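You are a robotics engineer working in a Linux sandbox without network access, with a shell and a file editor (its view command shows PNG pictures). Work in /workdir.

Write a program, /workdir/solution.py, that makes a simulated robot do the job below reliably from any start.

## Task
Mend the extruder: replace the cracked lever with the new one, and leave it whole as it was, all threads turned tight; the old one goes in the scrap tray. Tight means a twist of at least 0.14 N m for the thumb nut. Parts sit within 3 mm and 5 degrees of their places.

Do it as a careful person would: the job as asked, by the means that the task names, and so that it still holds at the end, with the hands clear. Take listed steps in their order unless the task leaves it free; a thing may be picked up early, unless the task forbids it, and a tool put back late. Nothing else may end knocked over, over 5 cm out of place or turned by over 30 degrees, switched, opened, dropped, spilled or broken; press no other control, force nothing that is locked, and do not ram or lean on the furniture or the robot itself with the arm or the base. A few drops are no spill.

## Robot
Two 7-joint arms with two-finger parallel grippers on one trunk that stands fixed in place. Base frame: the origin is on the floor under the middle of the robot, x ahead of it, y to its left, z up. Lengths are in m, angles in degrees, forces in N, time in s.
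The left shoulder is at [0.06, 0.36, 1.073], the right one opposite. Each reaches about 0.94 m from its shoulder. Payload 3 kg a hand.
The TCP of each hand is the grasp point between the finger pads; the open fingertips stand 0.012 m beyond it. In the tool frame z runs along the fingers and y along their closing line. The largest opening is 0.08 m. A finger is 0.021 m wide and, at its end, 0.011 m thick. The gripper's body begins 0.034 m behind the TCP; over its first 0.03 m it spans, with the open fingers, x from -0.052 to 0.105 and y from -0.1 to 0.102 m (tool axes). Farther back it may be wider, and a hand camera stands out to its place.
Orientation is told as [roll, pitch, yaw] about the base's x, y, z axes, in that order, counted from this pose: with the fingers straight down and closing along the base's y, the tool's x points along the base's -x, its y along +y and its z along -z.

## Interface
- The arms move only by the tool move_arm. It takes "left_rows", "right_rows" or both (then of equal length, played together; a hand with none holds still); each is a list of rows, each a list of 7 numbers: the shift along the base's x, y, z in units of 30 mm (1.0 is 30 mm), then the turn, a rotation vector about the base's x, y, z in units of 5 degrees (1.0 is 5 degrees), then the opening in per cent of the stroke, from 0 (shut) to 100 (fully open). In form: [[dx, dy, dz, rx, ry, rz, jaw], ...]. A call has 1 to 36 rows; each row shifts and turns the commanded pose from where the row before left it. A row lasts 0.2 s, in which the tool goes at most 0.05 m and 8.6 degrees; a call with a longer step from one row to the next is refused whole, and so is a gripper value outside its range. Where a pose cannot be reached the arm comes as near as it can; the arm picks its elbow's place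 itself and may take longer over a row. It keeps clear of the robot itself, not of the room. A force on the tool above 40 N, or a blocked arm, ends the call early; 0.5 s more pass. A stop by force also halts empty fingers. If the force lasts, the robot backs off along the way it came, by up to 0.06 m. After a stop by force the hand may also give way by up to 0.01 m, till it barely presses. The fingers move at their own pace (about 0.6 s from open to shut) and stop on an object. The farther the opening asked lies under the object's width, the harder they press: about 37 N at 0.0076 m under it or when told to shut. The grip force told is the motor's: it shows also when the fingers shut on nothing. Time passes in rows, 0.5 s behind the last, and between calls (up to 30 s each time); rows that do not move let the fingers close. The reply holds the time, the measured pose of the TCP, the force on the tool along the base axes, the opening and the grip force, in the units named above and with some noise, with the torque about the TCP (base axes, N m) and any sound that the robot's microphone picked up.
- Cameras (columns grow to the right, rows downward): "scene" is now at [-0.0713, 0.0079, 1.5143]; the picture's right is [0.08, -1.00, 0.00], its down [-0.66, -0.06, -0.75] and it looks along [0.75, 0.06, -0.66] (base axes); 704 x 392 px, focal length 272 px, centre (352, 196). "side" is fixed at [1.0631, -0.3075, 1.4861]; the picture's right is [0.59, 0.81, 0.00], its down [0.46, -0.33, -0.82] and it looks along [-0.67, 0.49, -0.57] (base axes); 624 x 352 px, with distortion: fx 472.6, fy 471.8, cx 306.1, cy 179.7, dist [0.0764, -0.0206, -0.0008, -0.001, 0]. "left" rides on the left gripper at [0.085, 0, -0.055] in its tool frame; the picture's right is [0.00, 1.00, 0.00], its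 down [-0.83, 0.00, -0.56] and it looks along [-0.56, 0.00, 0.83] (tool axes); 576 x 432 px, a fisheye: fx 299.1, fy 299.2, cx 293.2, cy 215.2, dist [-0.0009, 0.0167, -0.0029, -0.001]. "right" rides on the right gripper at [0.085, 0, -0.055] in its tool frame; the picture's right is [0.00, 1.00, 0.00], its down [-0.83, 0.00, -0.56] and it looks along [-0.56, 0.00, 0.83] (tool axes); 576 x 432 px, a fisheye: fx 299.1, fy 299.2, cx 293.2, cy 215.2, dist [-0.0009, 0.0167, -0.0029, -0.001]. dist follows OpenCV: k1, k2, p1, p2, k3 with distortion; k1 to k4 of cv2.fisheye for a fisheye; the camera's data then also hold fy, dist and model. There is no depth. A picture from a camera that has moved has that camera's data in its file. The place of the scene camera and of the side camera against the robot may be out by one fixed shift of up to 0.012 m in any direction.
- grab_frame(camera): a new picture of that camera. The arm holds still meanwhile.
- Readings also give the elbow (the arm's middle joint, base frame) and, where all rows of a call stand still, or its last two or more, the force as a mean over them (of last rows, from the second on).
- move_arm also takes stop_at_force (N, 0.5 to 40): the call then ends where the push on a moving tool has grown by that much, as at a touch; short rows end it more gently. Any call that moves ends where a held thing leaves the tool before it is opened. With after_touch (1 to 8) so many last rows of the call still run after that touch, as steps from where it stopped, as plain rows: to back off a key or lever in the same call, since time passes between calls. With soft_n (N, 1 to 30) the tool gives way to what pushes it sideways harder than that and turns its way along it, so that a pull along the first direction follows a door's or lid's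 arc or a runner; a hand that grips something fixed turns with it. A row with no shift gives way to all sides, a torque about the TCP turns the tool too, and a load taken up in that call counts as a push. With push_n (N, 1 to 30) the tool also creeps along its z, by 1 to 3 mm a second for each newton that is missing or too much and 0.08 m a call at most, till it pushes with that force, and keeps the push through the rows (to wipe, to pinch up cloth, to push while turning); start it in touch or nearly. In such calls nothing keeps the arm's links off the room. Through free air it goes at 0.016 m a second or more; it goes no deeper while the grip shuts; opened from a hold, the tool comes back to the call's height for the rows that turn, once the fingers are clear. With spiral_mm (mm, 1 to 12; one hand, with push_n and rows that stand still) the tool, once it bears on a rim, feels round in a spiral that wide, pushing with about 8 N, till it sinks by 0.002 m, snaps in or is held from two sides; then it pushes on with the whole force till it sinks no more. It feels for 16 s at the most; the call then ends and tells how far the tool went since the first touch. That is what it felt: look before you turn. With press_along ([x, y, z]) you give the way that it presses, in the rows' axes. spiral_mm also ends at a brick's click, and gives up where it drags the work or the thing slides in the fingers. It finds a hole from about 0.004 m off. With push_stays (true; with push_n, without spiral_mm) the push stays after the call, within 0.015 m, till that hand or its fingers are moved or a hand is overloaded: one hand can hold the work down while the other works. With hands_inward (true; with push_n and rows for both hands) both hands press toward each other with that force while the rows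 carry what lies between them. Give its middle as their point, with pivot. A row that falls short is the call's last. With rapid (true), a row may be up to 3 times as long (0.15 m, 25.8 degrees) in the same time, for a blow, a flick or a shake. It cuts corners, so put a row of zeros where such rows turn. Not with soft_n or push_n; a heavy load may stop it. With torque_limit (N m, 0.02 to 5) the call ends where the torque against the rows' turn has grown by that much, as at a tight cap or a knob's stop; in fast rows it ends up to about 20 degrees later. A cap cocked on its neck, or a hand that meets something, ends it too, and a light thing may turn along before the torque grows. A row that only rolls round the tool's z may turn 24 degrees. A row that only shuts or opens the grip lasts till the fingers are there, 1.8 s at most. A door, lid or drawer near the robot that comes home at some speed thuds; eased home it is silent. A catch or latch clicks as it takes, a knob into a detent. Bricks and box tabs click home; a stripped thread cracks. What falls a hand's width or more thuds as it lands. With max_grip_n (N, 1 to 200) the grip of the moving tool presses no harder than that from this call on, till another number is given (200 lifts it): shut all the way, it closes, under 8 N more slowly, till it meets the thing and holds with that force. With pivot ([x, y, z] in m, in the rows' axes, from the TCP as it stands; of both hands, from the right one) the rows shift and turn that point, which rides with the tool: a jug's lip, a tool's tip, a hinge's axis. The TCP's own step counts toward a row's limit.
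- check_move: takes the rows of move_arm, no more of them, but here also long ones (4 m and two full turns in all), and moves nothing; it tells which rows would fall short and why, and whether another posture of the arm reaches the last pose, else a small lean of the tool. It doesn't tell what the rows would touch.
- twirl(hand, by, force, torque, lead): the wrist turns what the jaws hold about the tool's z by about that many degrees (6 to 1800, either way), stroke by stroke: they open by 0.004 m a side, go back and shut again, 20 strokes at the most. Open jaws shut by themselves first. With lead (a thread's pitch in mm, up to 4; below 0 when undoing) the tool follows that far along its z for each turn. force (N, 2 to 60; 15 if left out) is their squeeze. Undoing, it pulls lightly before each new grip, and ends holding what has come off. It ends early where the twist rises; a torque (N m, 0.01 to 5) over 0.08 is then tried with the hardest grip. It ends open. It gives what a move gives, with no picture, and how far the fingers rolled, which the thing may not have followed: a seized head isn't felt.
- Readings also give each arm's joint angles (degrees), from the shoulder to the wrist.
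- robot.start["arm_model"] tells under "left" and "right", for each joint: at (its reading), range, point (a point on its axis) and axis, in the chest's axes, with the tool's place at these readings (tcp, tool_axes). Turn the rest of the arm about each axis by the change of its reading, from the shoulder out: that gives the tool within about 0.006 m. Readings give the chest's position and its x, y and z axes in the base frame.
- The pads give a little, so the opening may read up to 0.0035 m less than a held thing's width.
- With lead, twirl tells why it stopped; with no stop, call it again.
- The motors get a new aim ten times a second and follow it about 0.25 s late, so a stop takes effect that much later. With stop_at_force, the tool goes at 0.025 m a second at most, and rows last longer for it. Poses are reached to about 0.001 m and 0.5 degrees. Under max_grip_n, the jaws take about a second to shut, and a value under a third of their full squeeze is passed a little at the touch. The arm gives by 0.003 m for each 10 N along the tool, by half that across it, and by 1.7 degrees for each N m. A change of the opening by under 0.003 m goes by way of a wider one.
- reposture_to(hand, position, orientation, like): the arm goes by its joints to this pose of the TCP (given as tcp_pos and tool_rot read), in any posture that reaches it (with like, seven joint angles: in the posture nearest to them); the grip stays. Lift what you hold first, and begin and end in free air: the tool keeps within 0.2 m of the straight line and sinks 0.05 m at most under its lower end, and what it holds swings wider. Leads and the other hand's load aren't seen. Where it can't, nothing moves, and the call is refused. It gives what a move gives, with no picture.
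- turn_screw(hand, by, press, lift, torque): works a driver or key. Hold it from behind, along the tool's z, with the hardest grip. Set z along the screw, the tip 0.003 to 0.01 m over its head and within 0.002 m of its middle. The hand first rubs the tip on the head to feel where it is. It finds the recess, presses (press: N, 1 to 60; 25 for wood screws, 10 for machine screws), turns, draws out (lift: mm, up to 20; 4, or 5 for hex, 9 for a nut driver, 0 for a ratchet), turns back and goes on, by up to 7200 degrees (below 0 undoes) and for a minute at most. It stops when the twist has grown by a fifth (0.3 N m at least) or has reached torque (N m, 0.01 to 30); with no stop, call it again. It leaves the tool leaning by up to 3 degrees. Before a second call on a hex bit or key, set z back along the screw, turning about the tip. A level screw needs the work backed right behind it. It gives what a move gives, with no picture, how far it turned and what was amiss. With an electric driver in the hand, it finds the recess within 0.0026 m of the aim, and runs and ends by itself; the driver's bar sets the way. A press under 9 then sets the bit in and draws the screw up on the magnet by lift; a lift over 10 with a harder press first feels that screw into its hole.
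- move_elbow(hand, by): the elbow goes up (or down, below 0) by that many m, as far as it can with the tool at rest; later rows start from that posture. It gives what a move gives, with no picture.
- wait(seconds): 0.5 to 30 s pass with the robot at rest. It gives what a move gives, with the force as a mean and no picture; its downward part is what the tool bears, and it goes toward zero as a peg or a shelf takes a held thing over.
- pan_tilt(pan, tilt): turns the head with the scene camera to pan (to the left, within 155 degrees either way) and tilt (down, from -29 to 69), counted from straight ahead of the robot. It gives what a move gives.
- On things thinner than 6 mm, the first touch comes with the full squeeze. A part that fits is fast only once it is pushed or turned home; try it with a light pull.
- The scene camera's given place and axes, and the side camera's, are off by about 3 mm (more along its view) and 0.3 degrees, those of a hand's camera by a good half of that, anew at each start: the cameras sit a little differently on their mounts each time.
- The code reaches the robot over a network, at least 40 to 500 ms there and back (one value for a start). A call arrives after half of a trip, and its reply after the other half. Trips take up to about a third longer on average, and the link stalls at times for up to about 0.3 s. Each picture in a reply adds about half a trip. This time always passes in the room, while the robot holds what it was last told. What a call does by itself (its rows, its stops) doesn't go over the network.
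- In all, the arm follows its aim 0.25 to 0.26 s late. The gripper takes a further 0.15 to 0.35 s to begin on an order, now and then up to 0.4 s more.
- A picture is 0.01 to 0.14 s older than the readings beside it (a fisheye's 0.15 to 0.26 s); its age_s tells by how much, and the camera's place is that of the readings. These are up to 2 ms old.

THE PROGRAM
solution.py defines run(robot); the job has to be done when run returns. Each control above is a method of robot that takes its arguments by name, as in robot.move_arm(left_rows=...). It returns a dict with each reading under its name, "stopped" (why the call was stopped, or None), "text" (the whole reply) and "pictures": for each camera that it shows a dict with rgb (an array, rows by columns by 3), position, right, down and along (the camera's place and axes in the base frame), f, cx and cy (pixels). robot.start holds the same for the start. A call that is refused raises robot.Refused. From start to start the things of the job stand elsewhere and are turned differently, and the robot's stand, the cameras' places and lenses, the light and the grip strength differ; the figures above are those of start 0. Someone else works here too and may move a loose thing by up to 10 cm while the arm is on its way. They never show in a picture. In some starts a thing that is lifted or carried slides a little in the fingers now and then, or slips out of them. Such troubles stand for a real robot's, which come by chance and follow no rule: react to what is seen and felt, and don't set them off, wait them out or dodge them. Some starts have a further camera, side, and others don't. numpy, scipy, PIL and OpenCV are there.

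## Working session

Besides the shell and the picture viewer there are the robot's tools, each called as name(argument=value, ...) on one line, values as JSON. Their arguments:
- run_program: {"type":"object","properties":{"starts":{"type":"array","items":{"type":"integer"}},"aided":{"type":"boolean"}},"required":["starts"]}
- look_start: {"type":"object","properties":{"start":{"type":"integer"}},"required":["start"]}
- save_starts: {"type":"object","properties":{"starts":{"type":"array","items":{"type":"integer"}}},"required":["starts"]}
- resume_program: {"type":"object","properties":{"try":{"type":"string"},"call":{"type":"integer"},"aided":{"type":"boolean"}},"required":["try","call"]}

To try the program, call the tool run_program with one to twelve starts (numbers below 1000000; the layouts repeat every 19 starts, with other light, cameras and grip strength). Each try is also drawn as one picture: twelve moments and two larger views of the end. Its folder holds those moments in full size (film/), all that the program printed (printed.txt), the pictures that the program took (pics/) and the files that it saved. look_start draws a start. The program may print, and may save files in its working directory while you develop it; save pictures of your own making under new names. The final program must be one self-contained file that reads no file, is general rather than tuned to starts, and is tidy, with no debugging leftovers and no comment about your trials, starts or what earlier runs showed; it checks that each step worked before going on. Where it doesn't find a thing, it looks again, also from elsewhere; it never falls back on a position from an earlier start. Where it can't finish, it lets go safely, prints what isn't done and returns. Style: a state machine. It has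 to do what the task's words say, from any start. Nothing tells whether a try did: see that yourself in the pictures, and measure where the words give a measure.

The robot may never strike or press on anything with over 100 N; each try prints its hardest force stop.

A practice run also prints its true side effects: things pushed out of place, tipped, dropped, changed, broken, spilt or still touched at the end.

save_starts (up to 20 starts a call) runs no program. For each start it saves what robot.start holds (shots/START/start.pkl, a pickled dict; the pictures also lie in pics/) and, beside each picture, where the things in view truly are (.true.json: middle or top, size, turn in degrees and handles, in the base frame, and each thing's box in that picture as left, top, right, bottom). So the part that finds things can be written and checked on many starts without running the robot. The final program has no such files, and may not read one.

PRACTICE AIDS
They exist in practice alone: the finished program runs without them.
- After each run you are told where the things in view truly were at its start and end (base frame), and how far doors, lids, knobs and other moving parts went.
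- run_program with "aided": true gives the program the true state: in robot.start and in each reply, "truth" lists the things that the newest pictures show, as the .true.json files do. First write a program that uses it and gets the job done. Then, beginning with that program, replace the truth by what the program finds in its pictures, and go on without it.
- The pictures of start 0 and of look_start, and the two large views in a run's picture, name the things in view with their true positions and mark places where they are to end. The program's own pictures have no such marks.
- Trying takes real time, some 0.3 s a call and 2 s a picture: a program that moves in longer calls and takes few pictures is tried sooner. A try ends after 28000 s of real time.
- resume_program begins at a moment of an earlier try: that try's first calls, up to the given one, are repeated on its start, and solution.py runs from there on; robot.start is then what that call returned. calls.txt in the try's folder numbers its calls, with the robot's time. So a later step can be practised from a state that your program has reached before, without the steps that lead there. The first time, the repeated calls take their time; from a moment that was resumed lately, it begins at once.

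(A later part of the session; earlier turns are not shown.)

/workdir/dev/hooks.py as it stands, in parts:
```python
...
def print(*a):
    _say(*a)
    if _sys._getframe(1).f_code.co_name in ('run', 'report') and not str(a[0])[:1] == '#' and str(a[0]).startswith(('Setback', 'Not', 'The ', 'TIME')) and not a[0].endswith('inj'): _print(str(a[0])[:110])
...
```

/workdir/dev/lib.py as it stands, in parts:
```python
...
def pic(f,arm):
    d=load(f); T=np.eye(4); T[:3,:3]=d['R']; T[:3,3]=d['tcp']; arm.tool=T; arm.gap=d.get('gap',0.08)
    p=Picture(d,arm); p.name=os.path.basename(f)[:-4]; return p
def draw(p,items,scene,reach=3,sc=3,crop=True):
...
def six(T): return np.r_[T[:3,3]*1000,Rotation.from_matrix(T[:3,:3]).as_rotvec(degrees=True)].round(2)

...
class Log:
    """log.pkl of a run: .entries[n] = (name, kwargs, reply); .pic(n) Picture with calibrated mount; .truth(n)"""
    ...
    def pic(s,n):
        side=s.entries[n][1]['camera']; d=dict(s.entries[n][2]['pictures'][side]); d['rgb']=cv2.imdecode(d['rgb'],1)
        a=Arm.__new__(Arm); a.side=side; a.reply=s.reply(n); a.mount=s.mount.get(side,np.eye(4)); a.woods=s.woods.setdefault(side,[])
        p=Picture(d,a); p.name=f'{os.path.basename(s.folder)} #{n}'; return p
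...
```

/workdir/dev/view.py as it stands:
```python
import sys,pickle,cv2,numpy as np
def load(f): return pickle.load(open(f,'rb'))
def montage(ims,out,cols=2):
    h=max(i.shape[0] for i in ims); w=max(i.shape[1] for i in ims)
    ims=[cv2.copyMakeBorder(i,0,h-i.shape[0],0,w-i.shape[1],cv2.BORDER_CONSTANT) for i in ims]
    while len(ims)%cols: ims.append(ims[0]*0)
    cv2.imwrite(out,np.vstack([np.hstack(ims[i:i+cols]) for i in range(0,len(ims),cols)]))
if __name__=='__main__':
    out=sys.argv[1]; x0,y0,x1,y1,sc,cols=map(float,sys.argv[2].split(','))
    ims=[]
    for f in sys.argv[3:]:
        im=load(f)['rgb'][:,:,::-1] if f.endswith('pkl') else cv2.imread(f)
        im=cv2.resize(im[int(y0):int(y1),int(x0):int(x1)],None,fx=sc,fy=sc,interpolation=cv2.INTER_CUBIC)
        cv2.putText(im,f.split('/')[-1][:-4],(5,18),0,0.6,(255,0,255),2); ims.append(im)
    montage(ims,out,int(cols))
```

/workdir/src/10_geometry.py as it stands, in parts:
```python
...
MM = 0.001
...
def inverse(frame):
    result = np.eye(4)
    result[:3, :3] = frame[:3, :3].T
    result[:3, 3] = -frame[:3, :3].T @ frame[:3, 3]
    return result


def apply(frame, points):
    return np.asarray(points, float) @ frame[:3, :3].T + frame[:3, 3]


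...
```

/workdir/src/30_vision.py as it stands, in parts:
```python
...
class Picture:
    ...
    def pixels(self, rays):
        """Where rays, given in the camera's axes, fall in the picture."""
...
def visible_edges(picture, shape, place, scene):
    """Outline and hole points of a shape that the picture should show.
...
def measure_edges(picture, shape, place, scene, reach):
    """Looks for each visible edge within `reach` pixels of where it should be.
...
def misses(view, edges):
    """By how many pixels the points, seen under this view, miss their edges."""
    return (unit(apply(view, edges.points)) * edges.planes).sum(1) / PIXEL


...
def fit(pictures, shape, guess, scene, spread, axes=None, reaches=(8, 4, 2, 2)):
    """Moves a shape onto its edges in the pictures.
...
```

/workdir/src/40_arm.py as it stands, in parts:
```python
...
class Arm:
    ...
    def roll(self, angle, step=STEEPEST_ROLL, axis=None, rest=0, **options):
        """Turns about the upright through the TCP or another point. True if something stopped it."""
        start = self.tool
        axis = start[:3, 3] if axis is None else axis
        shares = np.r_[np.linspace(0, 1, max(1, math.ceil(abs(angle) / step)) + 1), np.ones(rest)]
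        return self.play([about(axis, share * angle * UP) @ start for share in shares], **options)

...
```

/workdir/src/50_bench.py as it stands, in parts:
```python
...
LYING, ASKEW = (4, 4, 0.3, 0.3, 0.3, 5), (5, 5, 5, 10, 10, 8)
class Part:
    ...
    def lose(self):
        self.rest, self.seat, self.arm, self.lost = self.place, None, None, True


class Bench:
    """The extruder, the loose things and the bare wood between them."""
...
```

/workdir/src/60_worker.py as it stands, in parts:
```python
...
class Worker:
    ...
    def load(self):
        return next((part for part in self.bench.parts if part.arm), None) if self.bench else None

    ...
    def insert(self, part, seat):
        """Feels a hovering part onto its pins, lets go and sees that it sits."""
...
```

```bash
cd /workdir && sed -n 300,310p src/60_worker.py; grep -n -E "^#1(6[0-9]|7[0-9]|8[0-9]) |fit |plan|Setback" runs/019_start43/trace.txt | sed -n '/^[0-9]*:#16[0-9]/,$p' | cut -c1-230 | head -70
```

```text
        seat = self.bench.seat_place(nut.seat)
        tools = nut.place @ np.array([flat(0, 0, NUT_GRIP, yaw) for yaw in range(0, 360, 36)]) @ FINGERS_DOWN
        costs = self.arm_costs(nut)
        self.use(min(costs, key=lambda arm: costs[arm] + np.sort(arm.strain(raised(tools, 0.04)))[3]))
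        arm = self.arm
        tool = tools[np.argmin(arm.strain(tools) + way * arm.sense * arm.posture(tools)[0] / 50)]
        tool[:2, 3] = seat[:2, 3]
        arm.opening = NUT_OPENING + 2 * MM
        self.travel(raised(tool, 0.018))
        arm.align((0, 0, 0), seat[:3, 3], 1 * MM)
        arm.go(tool, step=0.005, stop_at_force=GUARD)
188:#160 313.1 R shift<sink<put n7 d[ 0.    0.   -7.42] r0 | [ 672.3 -107.3  921.7] [-0.2, -8.2, 60.0] F[-0.4, 0.4, 0.3] T-0.01 g10.7/47 j3 29 j7 -31 STOP stopped in row 6 (right hand): the force on the tool changed by as much as 
190:#161 314.4 R shift<set_fingers<let_go n1 d[0. 0. 0.] r0 | [ 672.3 -107.2  921.8] [-0.2, -8.2, 60.0] F[-0.06, -0.04, -0.14] T-0.05 g17.9/0 j3 29 j7 -31
191:#162 315.9 R shift<let_go<put n4 d[ 0.  0. 28.] r0 | [ 671.6 -107.4  949.6] [-0.2, -8.2, 60.0] F[0.1, 0.1, 0.0] T-0.01 g17.9/0 j3 30 j7 -31
192:#164  R look<put<carry_out
194:   fit recognise<sight<put green q 0.97 e 1.6 at [661.1  -98.97 908.77] yaw -120.2 lean 0.2 moved [ 0.11  0.21  0.36 -0.12  0.1  -0.19]
196:   plan direct cracked lever 0.5s cost 1.2 right grip [72.5  0.  13. ] lean [0. 0. 0.] yaw 180 -> uv [ 80.47 124.82   9.61] -7
197:#165 319.1 R go<rise<travel n2 d[ 0.    0.   75.41] r0 | [ 671.6 -107.3 1027.2] [-0.2, -8.2, 60.0] F[-0.3, -0.7, 0.3] T-0.03 g21.8/0 j3 32 j7 -33
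198:#166 320.5 R go<travel<take n3 d[38.9  71.9  -2.19] r-15 | [ 711.   -35.  1025.2] [0.1, -0.2, 44.6] F[0.1, 0.0, 0.7] T0.0 g21.8/0 j3 25 j7 -10
199:#167 321.8 R go<travel<take n3 d[ -0.5   -0.4  -30.19] r0 | [709.7 -35.6 993.3] [-0.2, 0.1, 44.9] F[0.2, -0.1, -0.5] T-0.02 g21.8/0 j3 25 j7 -10
200:#169  R look<take<carry_out
201:   fit recognise<sight<take yellow q 0.36 e -0.7 at [734.58  -8.83 960.05] yaw -134.6 lean 0.0 moved [ 1.11  0.84  0.04  0.02 -0.01  0.74]
202:Setback (put the cracked lever in the scrap tray): the cracked lever is not where it was
204:#170 325.4 R go<rise<recover n1 d[ 0.    0.   31.71] r0 | [ 711.4  -36.1 1024.5] [-0.2, 0.1, 44.8] F[0.0, -0.7, -1.1] T0.01 g21.8/0 j3 25 j7 -10
206:#171 327.7 R go<travel<view n8 d[22.07 26.43 75.51] r-65 | [ 733.6  -10.6 1098.5] [0.2, -0.1, -20.0] F[1.1, 0.1, 0.9] T-0.01 g80.3/0 j3 14 j7 51
207:#173  R look<view<view_by_any_arm
208:#174 332.8 R go<travel<view n13 d[-0.13  0.73  1.31] r100 | [ 733.    -7.9 1099.7] [0.2, -0.1, 80.1] F[-0.3, 0.4, -0.3] T-0.01 g80.3/0 j3 25 j7 -47
209:#176  R look<view<view_by_any_arm
210:#177 337.9 R go<travel<view n14 d[ 0.57 -1.77  0.21] r110 | [ 733.    -9.7 1101.2] [-0.3, 0.1, -169.8] F[0.9, 0.4, -0.7] T-0.01 g80.3/0 j3 41 j7 -153
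211:#179  R look<view<view_by_any_arm
212:#180 350.7 R go<travel<view n3 d[-38.63   7.19 -31.86] r-20 | [ 693.9   -2.2 1067.2] [0.2, 0.0, 170.0] F[-0.3, -0.7, 0.4] T-0.02 g80.3/0 j3 41 j7 -129
213:#182  R look<view<view_by_any_arm
214:#183 353.5 R go<travel<view n2 d[1.68 5.92 2.04] r-10 | [ 695.9    5.  1070.2] [0.1, 0.0, 159.9] F[-0.6, -0.2, 0.5] T0.04 g80.3/0 j3 39 j7 -119
215:#185  R look<view<view_by_any_arm
216:   fit recognise<hunt<is_known yellow q 0.82 e 2.4 at [733.89  -8.55 958.84] yaw -133.9 lean 4.5 moved [ 0.03  0.41 -0.3  -1.94  4.33  1.15]
217:   fit recognise<hunt<is_known yellow q 0.82 e 2.4 at [733.89  -8.55 958.84] yaw -133.9 lean 4.5 moved [ 0.03  0.41 -0.3  -1.94  4.33  1.15]
218:   fit recognise<hunt<is_known yellow q 0.84 e 2.6 at [733.91  -8.5  958.74] yaw -133.8 lean 5.0 moved [ 0.03  0.45 -0.46 -1.75  5.39  1.18]
219:   fit recognise<hunt<is_known yellow q 0.64 e 1.0 at [736.92 -11.93 959.72] yaw -134.8 lean 178.5 moved [ 0.18  0.2   0.41 -0.18  1.76  0.22]
220:   fit recognise<hunt<is_known yellow q 0.47 e -0.2 at [735.41  -6.58 948.93] yaw -141.7 lean 88.6 moved [ 1.24  1.58 -1.69  4.41 -3.04 -0.8 ]
221:   fit recognise<hunt<is_known yellow q 0.58 e 0.7 at [734.56  -8.31 961.92] yaw -134.6 lean 24.8 moved [ 0.24  0.42  0.58 -0.86 -3.47 -0.22]
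222:   plan direct cracked lever 0.3s cost 1.6 right grip [73.13  0.   12.97] lean [ 0.   -5.14  0.  ] yaw 180 -> uv [ 80.47 124.82   9.61] -7
223:#186 360.3 R go<travel<take n14 d[ 15.8  -39.65 -44.99] r-114 | [ 710.9  -35.  1026.1] [-0.2, -0.2, 45.8] F[0.6, -0.4, 1.0] T0.01 g21.6/0 j3 20 j7 -13
224:#187 361.4 R go<travel<take n2 d[  0.8    0.25 -29.38] r0 | [710.8 -35.5 996.7] [-0.3, -0.2, 46.6] F[-0.8, 0.3, 0.0] T-0.03 g21.6/0 j3 22 j7 -13
225:#189  R look<take<carry_out
226:   fit recognise<sight<take yellow q 0.47 e -0.1 at [732.52 -10.3  958.78] yaw -135.0 lean 4.9 moved [-1.38 -1.8   0.04  0.01 -0.03 -1.19]
227:Setback (put the cracked lever in the scrap tray): the cracked lever is not where it was
241:   fit recognise<hunt<is_known yellow q 0.83 e 2.5 at [733.92  -8.5  958.9 ] yaw -134.1 lean 3.9 moved [ 0.02  0.48 -0.42 -1.7   4.01  1.07]
242:   fit recognise<hunt<is_known yellow q 0.83 e 2.5 at [733.93  -8.58 959.07] yaw -134.3 lean 3.0 moved [ 0.04  0.42 -0.26 -1.21  3.19  0.85]
243:   fit recognise<hunt<is_known yellow q 0.84 e 2.6 at [733.93  -8.49 958.82] yaw -134.1 lean 4.0 moved [ 0.02  0.49 -0.47 -1.87  3.85  1.05]
244:   fit recognise<hunt<is_known yellow q 0.47 e -0.3 at [735.74  -6.51 949.57] yaw -141.8 lean 88.6 moved [ 1.36  1.53 -1.26  4.42 -4.49 -1.35]
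245:   fit recognise<hunt<is_known yellow q 0.49 e -0.0 at [750.02   3.05 964.51] yaw 45.8 lean 82.6 moved [ 0.86 -0.11  3.23  3.7   3.76 -0.02]
246:   fit recognise<hunt<is_known yellow q 0.53 e 0.3 at [737.04 -12.23 963.41] yaw -136.7 lean 157.5 moved [ -0.13  -0.86   3.81   3.27 -11.82  -2.47]
247:   fit recognise<hunt<is_known yellow q 0.55 e 0.5 at [734.5   -8.19 962.04] yaw -134.9 lean 25.2 moved [ 0.06  0.37  1.08 -0.98 -2.97 -0.36]
248:   plan direct cracked lever 0.4s cost 2.1 right grip [72.99  0.   12.98] lean [ 0. -4.  0.] yaw 180 -> uv [ 80.47 124.82   9.61] -7
252:   fit recognise<sight<take yellow q 0.44 e -0.2 at [732.8   -9.75 958.88] yaw -135.1 lean 4.0 moved [-1.12 -1.26  0.06  0.01 -0.03 -1.02]
253:Setback (put the cracked lever in the scrap tray): the cracked lever is not where it was
267:   fit recognise<hunt<is_known yellow q 0.82 e 2.4 at [733.89  -8.66 958.84] yaw -134.0 lean 4.6 moved [ 0.06  0.49 -0.58 -3.12  3.52  1.11]
268:   fit recognise<hunt<is_known yellow q 0.83 e 2.4 at [733.9   -8.57 958.72] yaw -133.8 lean 5.3 moved [ 0.08  0.58 -0.68 -3.38  4.59  1.35]
269:   fit recognise<hunt<is_known yellow q 0.83 e 2.3 at [733.91  -8.54 958.67] yaw -133.7 lean 5.4 moved [ 0.1   0.64 -0.75 -3.39  4.63  1.36]
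270:   fit recognise<hunt<is_known yellow q 0.44 e -0.4 at [734.5   -8.07 951.15] yaw -139.1 lean 86.6 moved [ 0.35  0.42 -0.41 -2.39  2.14  0.99]
271:   fit recognise<hunt<is_known yellow q 0.58 e 0.7 at [734.43  -8.56 962.44] yaw -134.8 lean 25.1 moved [-0.06  0.21  0.87  0.26 -2.53 -0.29]
272:   fit recognise<hunt<is_known yellow q 0.51 e 0.1 at [749.33   2.84 963.05] yaw 45.7 lean 83.6 moved [ 0.09 -0.25  1.69  2.92  2.01 -0.04]
273:   plan direct cracked lever 0.4s cost 2.6 right grip [73.1   0.   13.46] lean [ 0.   -4.57  0.  ] yaw 180 -> uv [ 80.47 124.82   9.61] -7
277:   fit recognise<sight<take yellow q 0.45 e -0.2 at [732.81  -9.99 958.88] yaw -135.2 lean 4.5 moved [-1.08 -1.33  0.05  0.03 -0.   -1.18]
278:Setback (put the cracked lever in the scrap tray): the cracked lever is not where it was
292:   fit recognise<hunt<is_known yellow q 0.84 e 2.5 at [734.14  -8.61 958.36] yaw -133.7 lean 5.2 moved [ 0.41  0.32 -0.71 -2.75  3.98  1.33]
293:   fit recognise<hunt<is_known yellow q 0.83 e 2.4 at [734.13  -8.62 958.39] yaw -133.7 lean 5.0 moved [ 0.4   0.32 -0.7  -2.57  4.02  1.31]
294:   fit recognise<hunt<is_known yellow q 0.84 e 2.5 at [734.14  -8.62 958.35] yaw -133.7 lean 5.2 moved [ 0.39  0.3  -0.71 -2.85  4.02  1.35]
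295:   fit recognise<hunt<is_known yellow q 0.54 e 0.4 at [734.32  -8.63 960.9 ] yaw -134.3 lean 26.4 moved [ 0.06 -0.12  0.11 -0.41 -0.61  0.22]
296:   fit recognise<hunt<is_known yellow q 0.42 e -0.6 at [734.69  -8.47 951.8 ] yaw -139.0 lean 87.5 moved [ 0.5  -0.36  0.91 -3.37  2.84  0.9 ]
297:   fit recognise<hunt<is_known yellow q 0.54 e 0.3 at [747.44   2.39 957.93] yaw 45.5 lean 86.5 moved [-1.8  -1.02 -2.95  3.07  0.83 -0.05]
298:   plan direct cracked lever 0.8s cost 3.1 right grip [73.17  0.   13.46] lean [ 0.   -5.14  0.  ] yaw 180 -> uv [ 80.47 124.82   9.61] -7
302:   fit recognise<sight<take yellow q 0.46 e -0.1 at [732.76 -10.23 958.4 ] yaw -135.3 lean 5.2 moved [-1.38 -1.62  0.04  0.02  0.   -1.65]
303:Setback (put the cracked lever in the scrap tray): the cracked lever is not where it was
317:   fit recognise<hunt<is_known yellow q 0.80 e 2.2 at [733.88  -8.56 958.95] yaw -134.0 lean 4.0 moved [ 0.09  0.47 -0.32 -1.89  3.57  1.22]
318:   fit recognise<hunt<is_known yellow q 0.80 e 2.2 at [733.88  -8.53 958.84] yaw -133.9 lean 4.3 moved [ 0.09  0.5  -0.42 -2.02  3.81  1.24]
319:   fit recognise<hunt<is_known yellow q 0.79 e 2.1 at [733.88  -8.62 959.09] yaw -134.1 lean 3.5 moved [ 0.07  0.42 -0.15 -1.69  3.35  1.1 ]
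320:   fit recognise<hunt<is_known yellow q 0.60 e 1.0 at [734.51  -8.5  962.61] yaw -135.0 lean 24.6 moved [ 1.    1.43  0.42 -2.82 -2.16 -0.05]
321:   fit recognise<hunt<is_known yellow q 0.55 e 0.3 at [749.04   2.49 963.25] yaw 45.0 lean 84.3 moved [-0.23 -0.44  0.73  3.75  1.4  -0.32]
322:   plan direct cracked lever 0.6s cost 3.6 right grip [73.01  0.   13.23] lean [ 0. -4.  0.] yaw 180 -> uv [ 80.47 124.82   9.61] -7
326:   fit recognise<sight<take yellow q 0.48 e -0.1 at [732.59  -9.91 958.87] yaw -135.0 lean 4.2 moved [-1.29 -1.38  0.03  0.   -0.04 -1.06]
```

```bash
cd /workdir && cat > dev/t16.py <<'EOF'
import sys; sys.path.insert(0,'dev')
from lib import *
L=Log('019_start43')
P={n:L.pic(n) for n in L.frames if n<=190}
b=Bench(L.E)
for q in (*b.nuts,b.cover): q.lose()
part=b.old_lever
p=P[169]
scene=b.scene(part)
for g in (part.place,):
    sc=scene+[(part.shape,g)]
    for piece,h,pts,rays,ac in visible_edges(p,part.shape,g,sc): print(part.shape.index(piece),h,len(pts))
    for piece in part.shape:
        for reach in (8,2):
            ed=measure_edges(p,[piece],g,sc,reach); m=misses(inverse(p.camera)@g,ed)
            print(reach,len(ed.points),round(ed.wanted,2),np.round(m,1))
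    f=fit([p],part.shape,g,scene,LYING); print(f.quality,six(inverse(g)@f.place))
ims=[draw(p,[(part.shape,part.place)],scene+[(part.shape,part.place)],reach=8,sc=5),draw(p,[(part.shape,f.place)],scene+[(part.shape,f.place)],reach=2,sc=5)]
h=max(i.shape[0] for i in ims)
cv2.imwrite('v/a.png',np.hstack([cv2.copyMakeBorder(i,0,h-i.shape[0],0,0,0) for i in ims]))
print(p.arm.woods[-5:], np.median(p.arm.woods,0))
EOF
python3 dev/t16.py
```

```text
0 False 26
1 False 80
2 False 12
8 8 0.63 [-0.3  0.4  0.4  0.3  0.8 -2.5 -1.1 -1.1]
2 7 0.63 [-0.3  0.4  0.4  0.3  0.8 -1.1 -1.1]
8 8 0.84 [2.4 2.4 2.7 2.6 2.  2.  2.  2.4]
2 3 0.84 [2. 2. 2.]
8 12 0.44 [-2.2 -1.9 -1.7 -1.6 -0.9 -0.   0.5  1.1  1.3  1.4  1.6  1.3]
2 12 0.44 [-2.2 -1.9 -1.7 -1.6 -0.9 -0.   0.5  1.1  1.3  1.4  1.6  1.3]
0.35933377060245736 [-1.49 -0.31  0.03 -0.    0.01  0.76]
[array([ 0.127, -0.266], dtype=float32), array([ 0.124, -0.268], dtype=float32), array([ 0.122, -0.266], dtype=float32), array([ 0.122, -0.264], dtype=float32), array([ 0.222, -0.535])] [ 0.128 -0.275]
```

View /workdir/v/a.png

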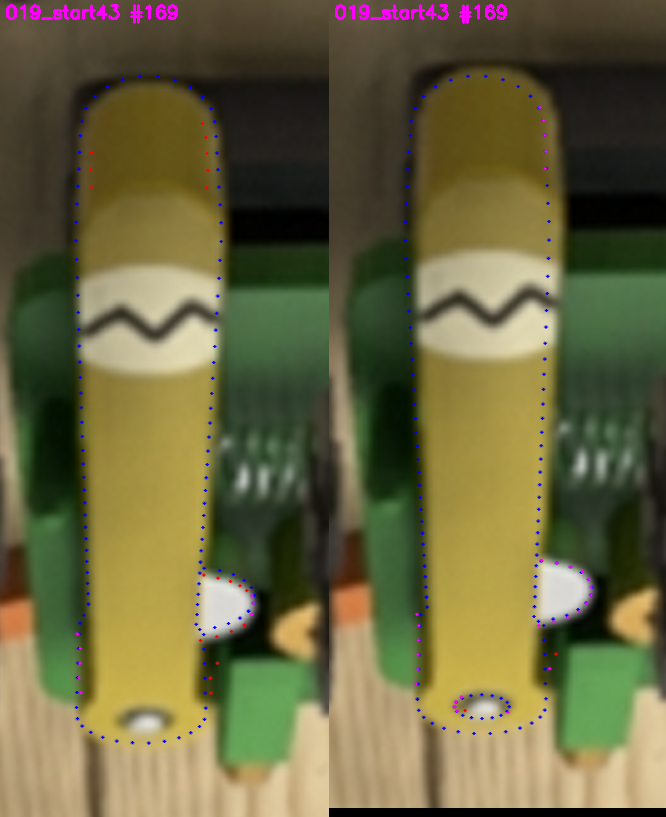

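```bash
cd /workdir && cat >> dev/t16.py <<'EOF'
red,blue=p.chroma
v=inverse(p.camera)@part.place
for x in (0,10,20,30,40,50,70,78):
    q=p.pixels(apply(v,[(x*MM,y*MM,12*MM) for y in (0,3,-3)])).round().astype(int)
    print(x,[(round(float(red[b_,a]),2),round(float(blue[b_,a]),2),round(float(p.share['yellow'][b_,a]),2)) for a,b_ in q],p.rgb[q[0][1],q[0][0]])
print(np.array(p.arm.woods).round(2))
a=np.hstack([p.rgb[:,:,::-1],np.repeat(p.share['yellow'][...,None]*255,3,2)]).astype(np.uint8)
cv2.imwrite('v/a.png',cv2.resize(a,None,fx=1.6,fy=1.6))
EOF
python3 dev/t16.py | tail -40
```

```text
0 False 26
1 False 80
2 False 12
8 8 0.63 [-0.3  0.4  0.4  0.3  0.8 -2.5 -1.1 -1.1]
2 7 0.63 [-0.3  0.4  0.4  0.3  0.8 -1.1 -1.1]
8 8 0.84 [2.4 2.4 2.7 2.6 2.  2.  2.  2.4]
2 3 0.84 [2. 2. 2.]
8 12 0.44 [-2.2 -1.9 -1.7 -1.6 -0.9 -0.   0.5  1.1  1.3  1.4  1.6  1.3]
2 12 0.44 [-2.2 -1.9 -1.7 -1.6 -0.9 -0.   0.5  1.1  1.3  1.4  1.6  1.3]
0.35933377060245736 [-1.49 -0.31  0.03 -0.    0.01  0.76]
[array([ 0.127, -0.266], dtype=float32), array([ 0.124, -0.268], dtype=float32), array([ 0.122, -0.266], dtype=float32), array([ 0.122, -0.264], dtype=float32), array([ 0.222, -0.535])] [ 0.128 -0.275]
0 [(-0.09, 0.29, 0.0), (-0.02, -0.18, 0.0), (-0.04, -0.07, 0.0)] [122. 117.  89.]
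10 [(-0.02, -0.24, 0.0), (-0.02, -0.25, 0.0), (-0.02, -0.23, 0.0)] [196. 173.  75.]
20 [(-0.02, -0.22, 0.0), (-0.01, -0.24, 0.0), (-0.02, -0.21, 0.0)] [189. 167.  74.]
30 [(-0.02, -0.21, 0.0), (-0.01, -0.21, 0.0), (-0.02, -0.19, 0.0)] [182. 161.  72.]
40 [(-0.02, -0.21, 0.0), (-0.02, -0.2, 0.0), (-0.02, -0.19, 0.0)] [171. 152.  68.]
50 [(-0.02, -0.19, 0.0), (-0.01, -0.21, 0.0), (-0.02, -0.17, 0.0)] [164. 146.  66.]
70 [(-0.1, 0.34, 0.0), (-0.1, 0.36, 0.0), (-0.1, 0.35, 0.0)] [201. 193. 157.]
78 [(-0.02, -0.11, 0.0), (-0.0, -0.13, 0.0), (-0.03, -0.07, 0.0)] [135. 120.  59.]
[[ 0.13 -0.27]
 [ 0.26 -0.58]
 [ 0.13 -0.28]
 [ 0.13 -0.27]
 [ 0.13 -0.27]
 [ 0.23 -0.54]
 [ 0.13 -0.91]
 [ 0.14 -0.7 ]
 [ 0.23 -0.54]
 [ 0.13 -0.28]
 [ 0.13 -0.27]
 [ 0.12 -0.27]
 [ 0.12 -0.27]
 [ 0.12 -0.26]
 [ 0.22 -0.54]]
```

View /workdir/v/a.png

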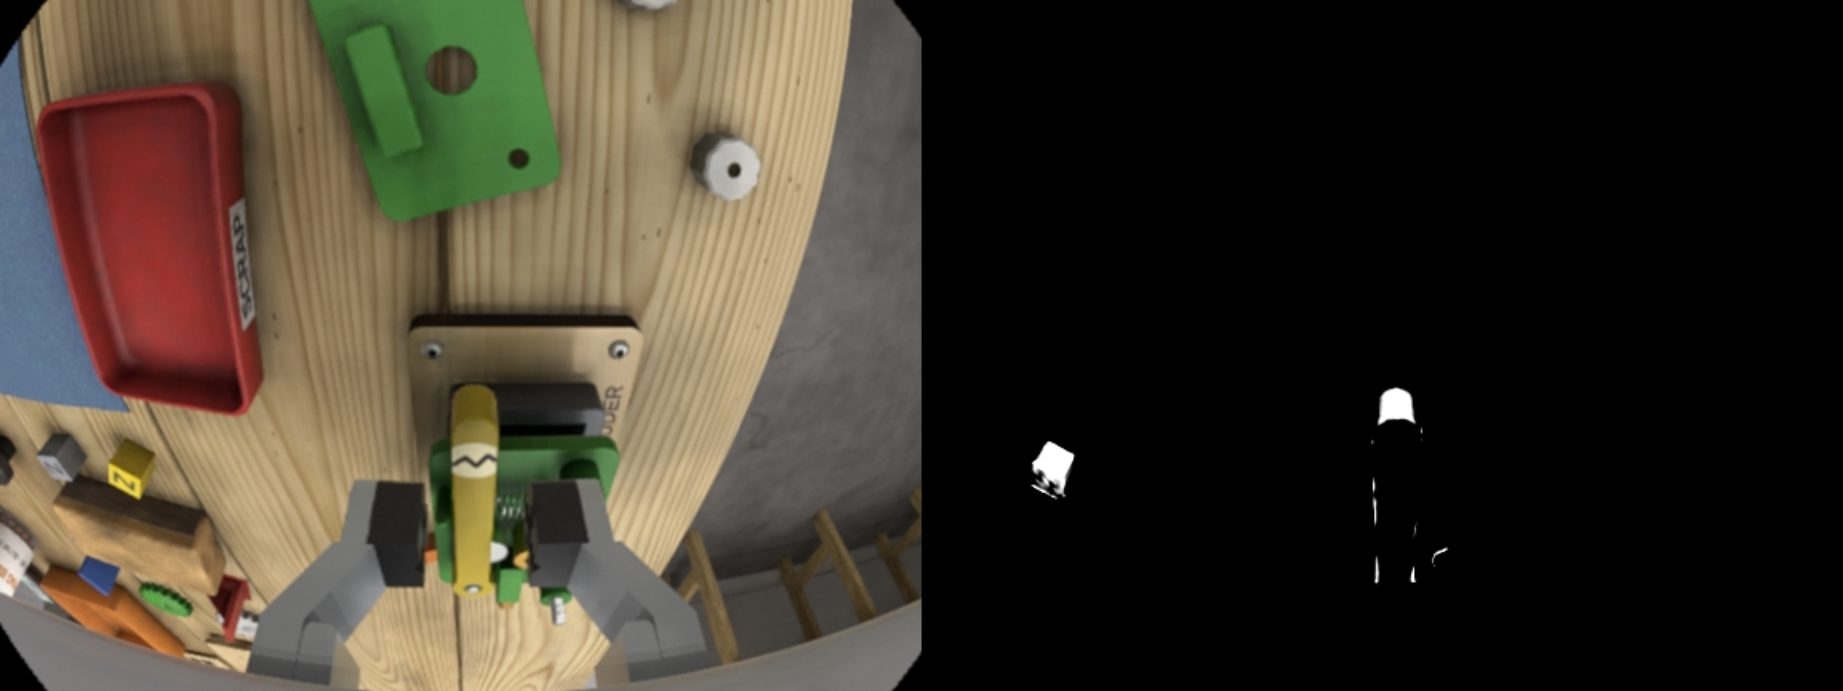

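```bash
cd /workdir && ls shots | tr '\n' ' '; cat > dev/t17.py <<'EOF'
import sys; sys.path.insert(0,'dev')
from lib import *
rows=[];tiles=[]
S=[(d,pickle.load(open(d,'rb'))) for d in sorted(glob.glob('shots/*/start.pkl'))]
for f in sorted(glob.glob('runs/01[5-9]*/log.pkl')):
    r=pickle.load(open(f,'rb'))[2]
    for c in r['pictures'].values(): c['rgb']=cv2.imdecode(c['rgb'],1)
    S.append((f,r))
for d,s in S:
    for side in('left','right'):
        p=s['pictures'][side]; rgb=p['rgb'].astype(np.float32)
        lv=np.log(cv2.GaussianBlur(rgb,(0,0),0.7)+8); red,blue=lv[...,0]-lv[...,1],lv[...,2]-lv[...,1]
        R,C=np.indices(red.shape); ac=np.abs(C-p['cx'])
        m=(R>=418)&(ac>150)&(ac<190)
        print(d[-22:],side[0],'f %.0f cx %.0f cy %.0f'%(p['f'],p['cx'],p['cy']),'mid %.2f %.2f'%(np.median(red[422:,250:330]),np.median(blue[422:,250:330])),'side %.2f %.2f sd %.2f'%(np.median(red[m]),np.median(blue[m]),blue[m].std()))
        v=(R<410-0.00075*(C-p['cx'])**2)
        im=p['rgb'][:,:,::-1].copy(); im[(v!=np.roll(v,1,0))]=(255,0,255); im[m&(R%4==0)&(C%4==0)]=(0,255,0)
        tiles.append(im[330:])
print(len(tiles))
tiles=tiles[:96]
while len(tiles)%3: tiles.append(tiles[0]*0)
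cv2.imwrite('v/a.png',np.vstack([np.hstack(tiles[i:i+3]) for i in range(0,min(len(tiles),48),3)]))
EOF
python3 dev/t17.py | awk 'NR%1==0' | cut -c1-120
```

```text
0 1 10 11 12 13 14 15 16 17 18 2 3 4 5 6 7 8 9 shots/0/start.pkl l f 299 cx 293 cy 215 mid 0.06 -0.08 side 0.05 -0.07 sd 0.00
shots/0/start.pkl r f 299 cx 293 cy 215 mid 0.06 -0.08 side 0.04 -0.06 sd 0.00
shots/1/start.pkl l f 299 cx 293 cy 215 mid 0.00 -0.01 side 0.00 -0.01 sd 0.00
shots/1/start.pkl r f 299 cx 293 cy 215 mid -0.03 -0.01 side -0.03 0.00 sd 0.00
shots/10/start.pkl l f 299 cx 293 cy 215 mid -0.03 0.00 side -0.03 0.01 sd 0.00
shots/10/start.pkl r f 299 cx 293 cy 215 mid 0.05 -0.04 side 0.03 -0.02 sd 0.00
shots/11/start.pkl l f 299 cx 293 cy 215 mid -0.09 0.09 side -0.09 0.09 sd 0.00
shots/11/start.pkl r f 299 cx 293 cy 215 mid -0.01 0.05 side -0.01 0.05 sd 0.00
shots/12/start.pkl l f 299 cx 293 cy 215 mid 0.09 -0.12 side 0.06 -0.07 sd 0.00
shots/12/start.pkl r f 299 cx 293 cy 215 mid 0.06 -0.09 side 0.05 -0.07 sd 0.00
shots/13/start.pkl l f 299 cx 293 cy 215 mid 0.01 -0.02 side -0.01 0.00 sd 0.00
shots/13/start.pkl r f 299 cx 293 cy 215 mid -0.00 0.01 side -0.01 0.01 sd 0.00
shots/14/start.pkl l f 299 cx 293 cy 215 mid -0.01 0.01 side -0.01 0.01 sd 0.00
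shots/14/start.pkl r f 299 cx 293 cy 215 mid 0.01 -0.02 side 0.01 -0.02 sd 0.00
shots/15/start.pkl l f 299 cx 293 cy 215 mid -0.06 0.02 side -0.06 0.02 sd 0.00
shots/15/start.pkl r f 299 cx 293 cy 215 mid -0.04 0.03 side -0.04 0.03 sd 0.00
shots/16/start.pkl l f 299 cx 293 cy 215 mid 0.04 -0.03 side 0.03 -0.01 sd 0.02
shots/16/start.pkl r f 299 cx 293 cy 215 mid 0.01 -0.01 side 0.01 -0.01 sd 0.00
shots/17/start.pkl l f 299 cx 293 cy 215 mid -0.02 0.01 side -0.02 0.01 sd 0.00
shots/17/start.pkl r f 299 cx 293 cy 215 mid 0.05 -0.03 side 0.05 -0.02 sd 0.00
shots/18/start.pkl l f 299 cx 293 cy 215 mid 0.01 -0.05 side 0.00 -0.03 sd 0.00
shots/18/start.pkl r f 299 cx 293 cy 215 mid -0.01 -0.03 side -0.01 -0.02 sd 0.00
shots/2/start.pkl l f 299 cx 293 cy 215 mid -0.03 0.04 side -0.03 0.05 sd 0.00
shots/2/start.pkl r f 299 cx 293 cy 215 mid -0.01 0.03 side -0.03 0.05 sd 0.00
shots/3/start.pkl l f 299 cx 293 cy 215 mid 0.00 -0.04 side -0.02 -0.00 sd 0.00
shots/3/start.pkl r f 299 cx 293 cy 215 mid -0.04 0.00 side -0.05 0.00 sd 0.00
shots/4/start.pkl l f 299 cx 293 cy 215 mid -0.05 -0.01 side -0.09 0.03 sd 0.00
shots/4/start.pkl r f 299 cx 293 cy 215 mid 0.05 -0.08 side 0.05 -0.06 sd 0.00
shots/5/start.pkl l f 299 cx 293 cy 215 mid 0.05 -0.14 side -0.02 -0.02 sd 0.00
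shots/5/start.pkl r f 299 cx 293 cy 215 mid 0.00 -0.04 side 0.00 -0.04 sd 0.00
shots/6/start.pkl l f 299 cx 293 cy 215 mid 0.00 0.01 side -0.00 0.01 sd 0.00
shots/6/start.pkl r f 299 cx 293 cy 215 mid 0.02 -0.01 side 0.01 -0.01 sd 0.00
shots/7/start.pkl l f 299 cx 293 cy 215 mid 0.04 -0.04 side 0.04 -0.04 sd 0.00
shots/7/start.pkl r f 299 cx 293 cy 215 mid -0.04 -0.01 side -0.06 0.02 sd 0.00
shots/8/start.pkl l f 299 cx 293 cy 215 mid 0.02 -0.07 side -0.03 0.03 sd 0.00
shots/8/start.pkl r f 299 cx 293 cy 215 mid -0.01 -0.01 side -0.02 0.00 sd 0.00
shots/9/start.pkl l f 299 cx 293 cy 215 mid 0.06 -0.10 side 0.04 -0.04 sd 0.00
shots/9/start.pkl r f 299 cx 293 cy 215 mid 0.01 -0.04 side 0.00 -0.03 sd 0.00
ns/015_start21/log.pkl l f 299 cx 293 cy 215 mid 0.02 -0.03 side 0.01 -0.00 sd 0.00
ns/015_start21/log.pkl r f 299 cx 293 cy 215 mid 0.01 -0.07 side -0.01 -0.05 sd 0.00
ns/015_start23/log.pkl l f 299 cx 293 cy 215 mid -0.03 0.04 side -0.03 0.04 sd 0.00
ns/015_start23/log.pkl r f 299 cx 293 cy 215 mid -0.08 0.06 side -0.07 0.05 sd 0.00
ns/015_start24/log.pkl l f 299 cx 293 cy 215 mid 0.02 -0.00 side 0.02 0.01 sd 0.00
ns/015_start24/log.pkl r f 299 cx 293 cy 215 mid 0.02 -0.01 side 0.02 -0.01 sd 0.00
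ns/015_start27/log.pkl l f 299 cx 293 cy 215 mid -0.02 0.04 side -0.02 0.04 sd 0.00
ns/015_start27/log.pkl r f 299 cx 293 cy 215 mid 0.00 0.02 side -0.01 0.02 sd 0.00
ns/015_start28/log.pkl l f 299 cx 293 cy 215 mid -0.02 0.01 side -0.02 0.01 sd 0.00
ns/015_start28/log.pkl r f 299 cx 293 cy 215 mid -0.04 0.00 side -0.04 0.00 sd 0.00
ns/015_start29/log.pkl l f 299 cx 293 cy 215 mid 0.03 -0.06 side -0.02 0.00 sd 0.01
ns/015_start29/log.pkl r f 299 cx 293 cy 215 mid 0.02 -0.03 side 0.01 -0.02 sd 0.00
ns/015_start30/log.pkl l f 299 cx 293 cy 215 mid 0.05 -0.09 side -0.00 -0.02 sd 0.00
ns/015_start30/log.pkl r f 299 cx 293 cy 215 mid -0.03 -0.02 side -0.05 0.01 sd 0.00
ns/015_start32/log.pkl l f 299 cx 293 cy 215 mid 0.01 -0.09 side 0.01 -0.08 sd 0.00
ns/015_start32/log.pkl r f 299 cx 293 cy 215 mid 0.00 -0.05 side -0.00 -0.04 sd 0.00
ns/015_start33/log.pkl l f 299 cx 293 cy 215 mid 0.03 -0.00 side 0.03 -0.00 sd 0.00
ns/015_start33/log.pkl r f 299 cx 293 cy 215 mid 0.07 -0.04 side 0.06 -0.03 sd 0.00
ns/015_start35/log.pkl l f 299 cx 293 cy 215 mid 0.03 -0.04 side 0.01 -0.02 sd 0.00
ns/015_start35/log.pkl r f 299 cx 293 cy 215 mid 0.04 -0.03 side 0.04 -0.03 sd 0.00
ns/015_start36/log.pkl l f 299 cx 293 cy 215 mid 0.08 -0.14 side 0.05 -0.08 sd 0.00
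ns/015_start36/log.pkl r f 299 cx 293 cy 215 mid 0.03 -0.07 side 0.03 -0.07 sd 0.00
ns/015_start37/log.pkl l f 299 cx 293 cy 215 mid 0.24 -0.14 side 0.24 -0.13 sd 0.00
ns/015_start37/log.pkl r f 299 cx 293 cy 215 mid -0.00 -0.02 side -0.00 -0.02 sd 0.00
ns/018_start38/log.pkl l f 299 cx 293 cy 215 mid 0.01 0.03 side 0.01 0.04 sd 0.00
ns/018_start38/log.pkl r f 299 cx 293 cy 215 mid -0.00 0.01 side 0.01 0.00 sd 0.02
ns/018_start39/log.pkl l f 299 cx 293 cy 215 mid 0.03 -0.04 side 0.03 -0.04 sd 0.00
ns/018_start39/log.pkl r f 299 cx 293 cy 215 mid 0.06 -0.07 side 0.05 -0.06 sd 0.00
ns/018_start40/log.pkl l f 299 cx 293 cy 215 mid 0.02 -0.04 side -0.00 -0.01 sd 0.00
ns/018_start40/log.pkl r f 299 cx 293 cy 215 mid 0.03 -0.02 side 0.02 -0.01 sd 0.00
ns/018_start42/log.pkl l f 299 cx 293 cy 215 mid 0.05 -0.10 side 0.02 -0.04 sd 0.00
ns/018_start42/log.pkl r f 299 cx 293 cy 215 mid -0.00 -0.06 side -0.01 -0.05 sd 0.00
ns/019_start41/log.pkl l f 299 cx 293 cy 215 mid 0.02 0.01 side 0.02 0.01 sd 0.00
ns/019_start41/log.pkl r f 299 cx 293 cy 215 mid -0.04 0.01 side -0.05 0.02 sd 0.00
ns/019_start43/log.pkl l f 299 cx 293 cy 215 mid -0.03 0.03 side -0.04 0.03 sd 0.00
ns/019_start43/log.pkl r f 299 cx 293 cy 215 mid 0.01 0.00 side 0.00 0.01 sd 0.01
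ns/019_start44/log.pkl l f 299 cx 293 cy 215 mid -0.01 -0.01 side -0.04 0.04 sd 0.00
ns/019_start44/log.pkl r f 299 cx 293 cy 215 mid 0.06 0.03 side 0.05 0.04 sd 0.00
ns/019_start45/log.pkl l f 299 cx 293 cy 215 mid 0.04 -0.06 side 0.02 -0.01 sd 0.00
ns/019_start45/log.pkl r f 299 cx 293 cy 215 mid -0.03 -0.02 side 0.00 -0.04 sd 0.01
ns/019_start46/log.pkl l f 299 cx 293 cy 215 mid -0.02 0.02 side -0.03 0.03 sd 0.00
ns/019_start46/log.pkl r f 299 cx 293 cy 215 mid 0.01 0.01 side 0.01 0.02 sd 0.00
ns/019_start47/log.pkl l f 299 cx 293 cy 215 mid 0.05 -0.03 side 0.01 0.01 sd 0.00
ns/019_start47/log.pkl r f 299 cx 293 cy 215 mid 0.04 -0.03 side 0.03 -0.02 sd 0.00
ns/019_start48/log.pkl l f 299 cx 293 cy 215 mid -0.01 -0.07 side -0.02 -0.03 sd 0.00
ns/019_start48/log.pkl r f 299 cx 293 cy 215 mid 0.03 -0.07 side 0.03 -0.06 sd 0.00
ns/019_start49/log.pkl l f 299 cx 293 cy 215 mid 0.04 -0.08 side 0.00 -0.00 sd 0.00
ns/019_start49/log.pkl r f 299 cx 293 cy 215 mid -0.01 0.01 side -0.01 0.01 sd 0.00
86
```

View /workdir/v/a.png

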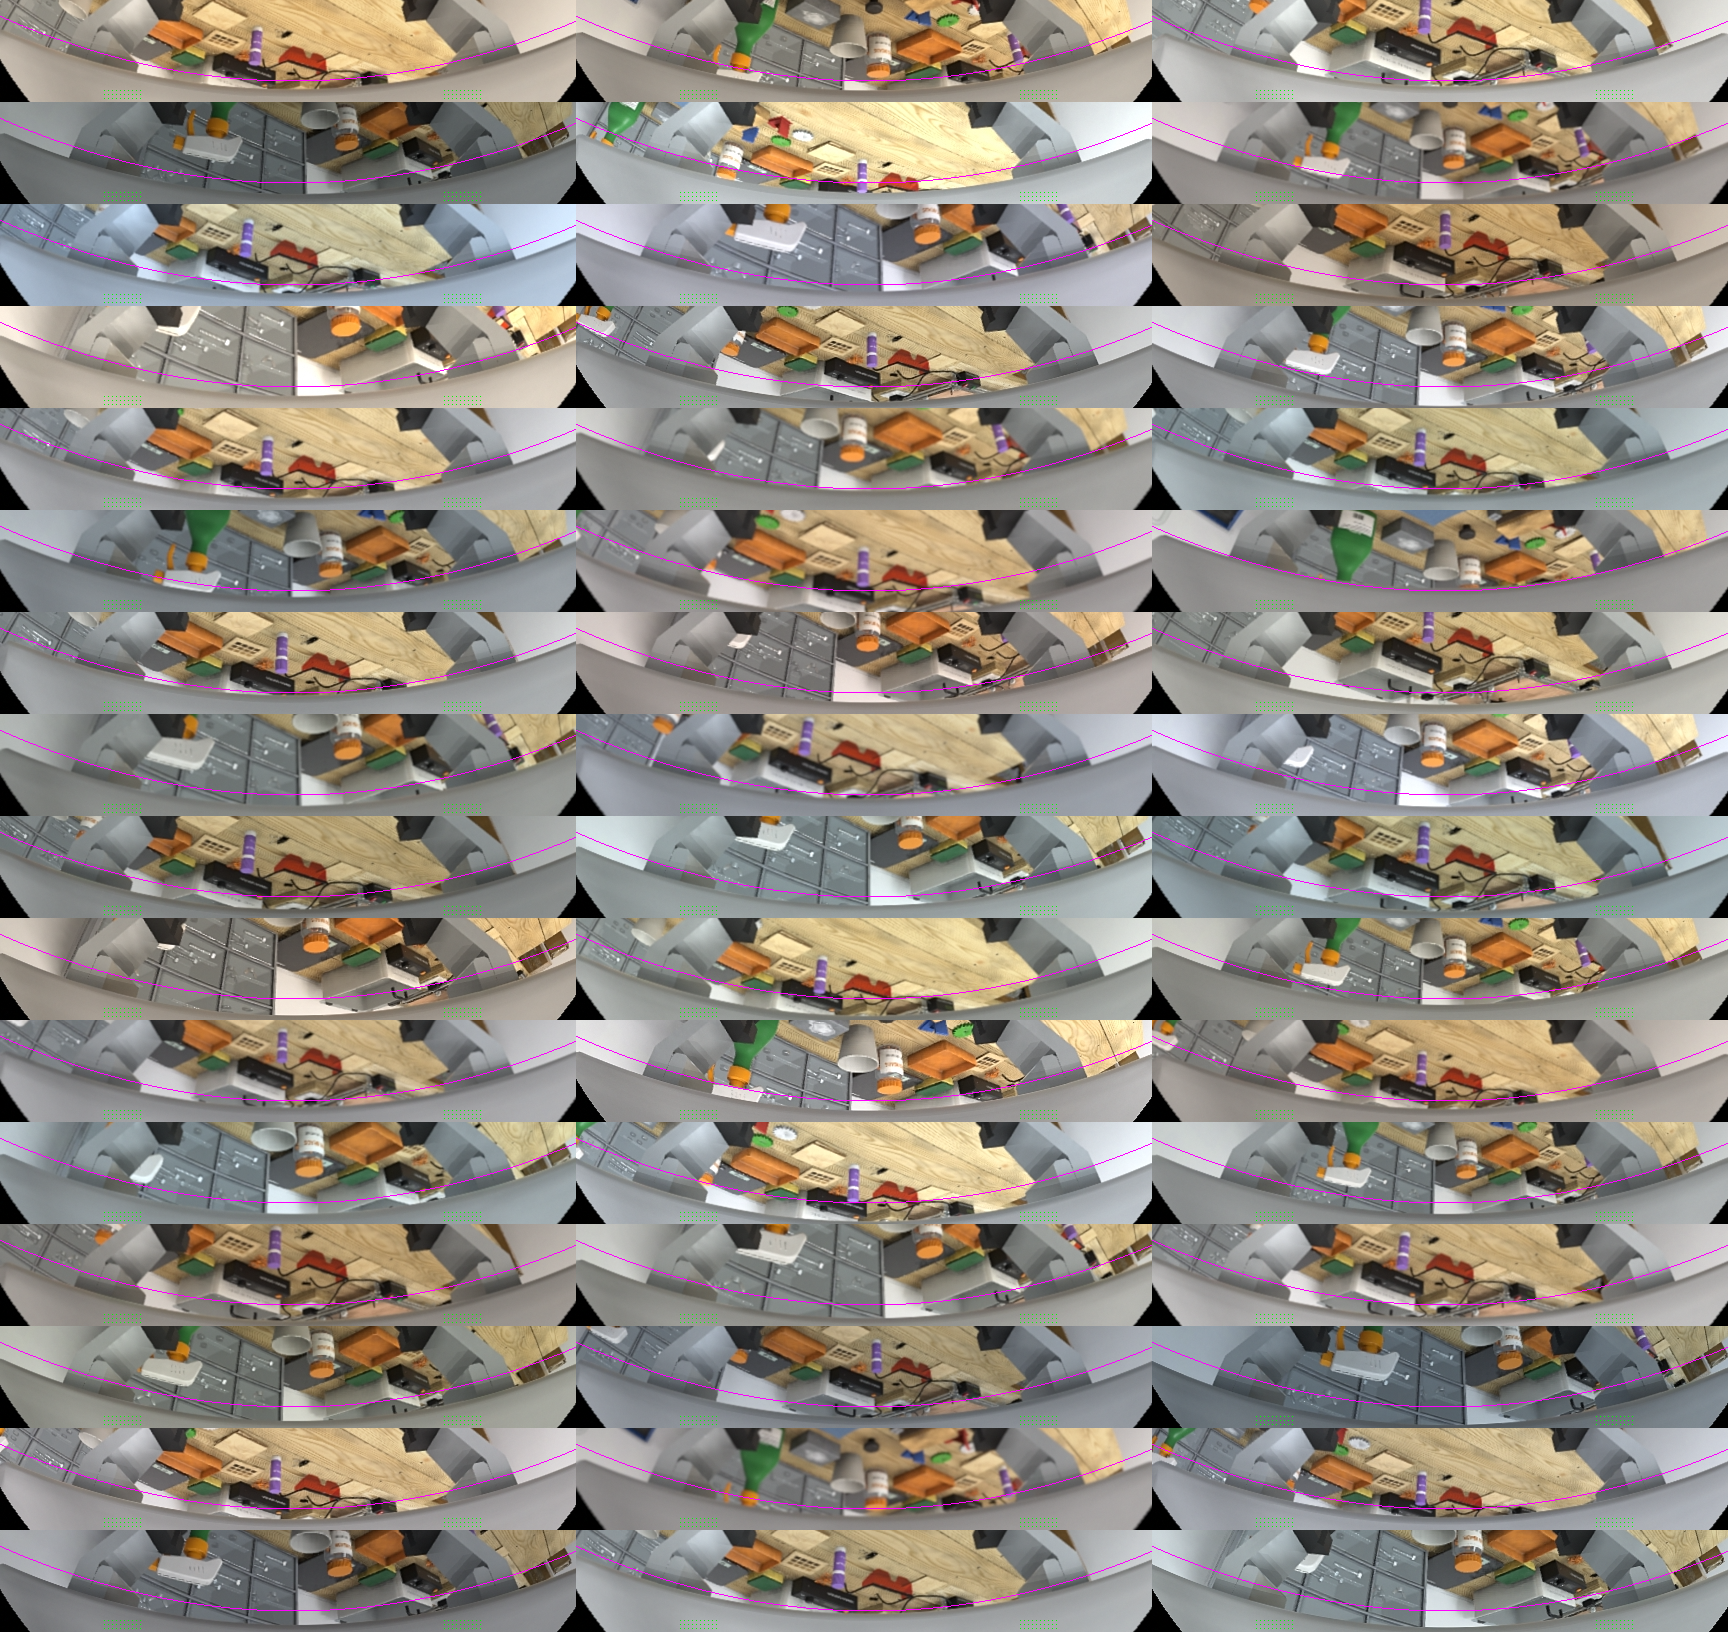

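```bash
cd /workdir && cat > dev/t18.py <<'EOF'
import sys; sys.path.insert(0,'dev')
from lib import *
from multiprocessing import Pool
def one(f):
    L=Log(os.path.basename(f)); out={}
    for n in L.frames:
        side=L.entries[n][1]['camera']; p=L.entries[n][2]['pictures'][side]; rgb=cv2.imdecode(p['rgb'],1).astype(np.float32)
        lv=np.log(cv2.GaussianBlur(rgb,(0,0),0.7)+8); red,blue=lv[...,0]-lv[...,1],lv[...,2]-lv[...,1]
        R,C=np.indices(red.shape); ac=np.abs(C-p['cx']); m=(R>=418)&(ac>150)&(ac<190)
        body=np.array([np.median(red[m]),np.median(blue[m])]); wood=body+(0.12,-0.29)
        for width in (0.2,0.14):
            near=(np.hypot(red-wood[0],blue-wood[1])<width)&(lv[...,1]>4.7)
            if near.mean()>0.02: wood=np.array([np.median(red[near]),np.median(blue[near])])
        out.setdefault(side,[]).append(np.r_[body,wood,near.mean()])
    s=''
    for side,v in out.items():
        v=np.array(v); s+=f'{f[5:]} {side[0]} n{len(v)} body {np.median(v[:,:2],0).round(2)} rng {np.ptp(v[:,:2],axis=0).round(2)} wood-body {np.median(v[:,2:4]-v[:,:2],0).round(2)} wood rng {np.ptp(v[:,2:4],axis=0).round(2)} least {v[:,4].min():.2f}\n'
    return s
with Pool(4) as P: print(''.join(P.map(one,sorted(glob.glob('runs/01[3-9]*')))))
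EOF
nproc; python3 dev/t18.py
```

```text
2multiprocessing.pool.RemoteTraceback: 
"""
Traceback (most recent call last):
  File "/workdir/dev/t18.py", line 5, in one
    L=Log(os.path.basename(f)); out={}
  File "/workdir/dev/lib.py", line 60, in __init__
    s.entries=[]; f=open(folder+'/log.pkl','rb')
                    ~~~~^^^^^^^^^^^^^^^^^^^^^^^^
FileNotFoundError: [Errno 2] No such file or directory: '/workdir/runs/014_start5/log.pkl'
"""

The above exception was the direct cause of the following exception:

Traceback (most recent call last):
  File "/workdir/dev/t18.py", line 19, in <module>
    with Pool(4) as P: print(''.join(P.map(one,sorted(glob.glob('runs/01[3-9]*')))))
                                     ~~~~~^^^^^^^^^^^^^^^^^^^^^^^^^^^^^^^^^^^^^^^^
FileNotFoundError: [Errno 2] No such file or directory: '/workdir/runs/014_start5/log.pkl'
```

```bash
cd /workdir && sed -i "s#runs/01\[3-9\]\*#runs/01[5689]*#; s/Pool(4)/Pool(2)/" dev/t18.py && python3 dev/t18.py
```

```text
multiprocessing.pool.RemoteTraceback: 
"""
Traceback (most recent call last):
  File "/workdir/dev/t18.py", line 5, in one
    L=Log(os.path.basename(f)); out={}
  File "/workdir/dev/lib.py", line 60, in __init__
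    s.entries=[]; f=open(folder+'/log.pkl','rb')
                    ~~~~^^^^^^^^^^^^^^^^^^^^^^^^
FileNotFoundError: [Errno 2] No such file or directory: '/workdir/runs/016_start33/log.pkl'
"""

The above exception was the direct cause of the following exception:

Traceback (most recent call last):
  File "/workdir/dev/t18.py", line 19, in <module>
    with Pool(2) as P: print(''.join(P.map(one,sorted(glob.glob('runs/01[5689]*')))))
                                     ~~~~~^^^^^^^^^^^^^^^^^^^^^^^^^^^^^^^^^^^^^^^^^
FileNotFoundError: [Errno 2] No such file or directory: '/workdir/runs/016_start33/log.pkl'
```

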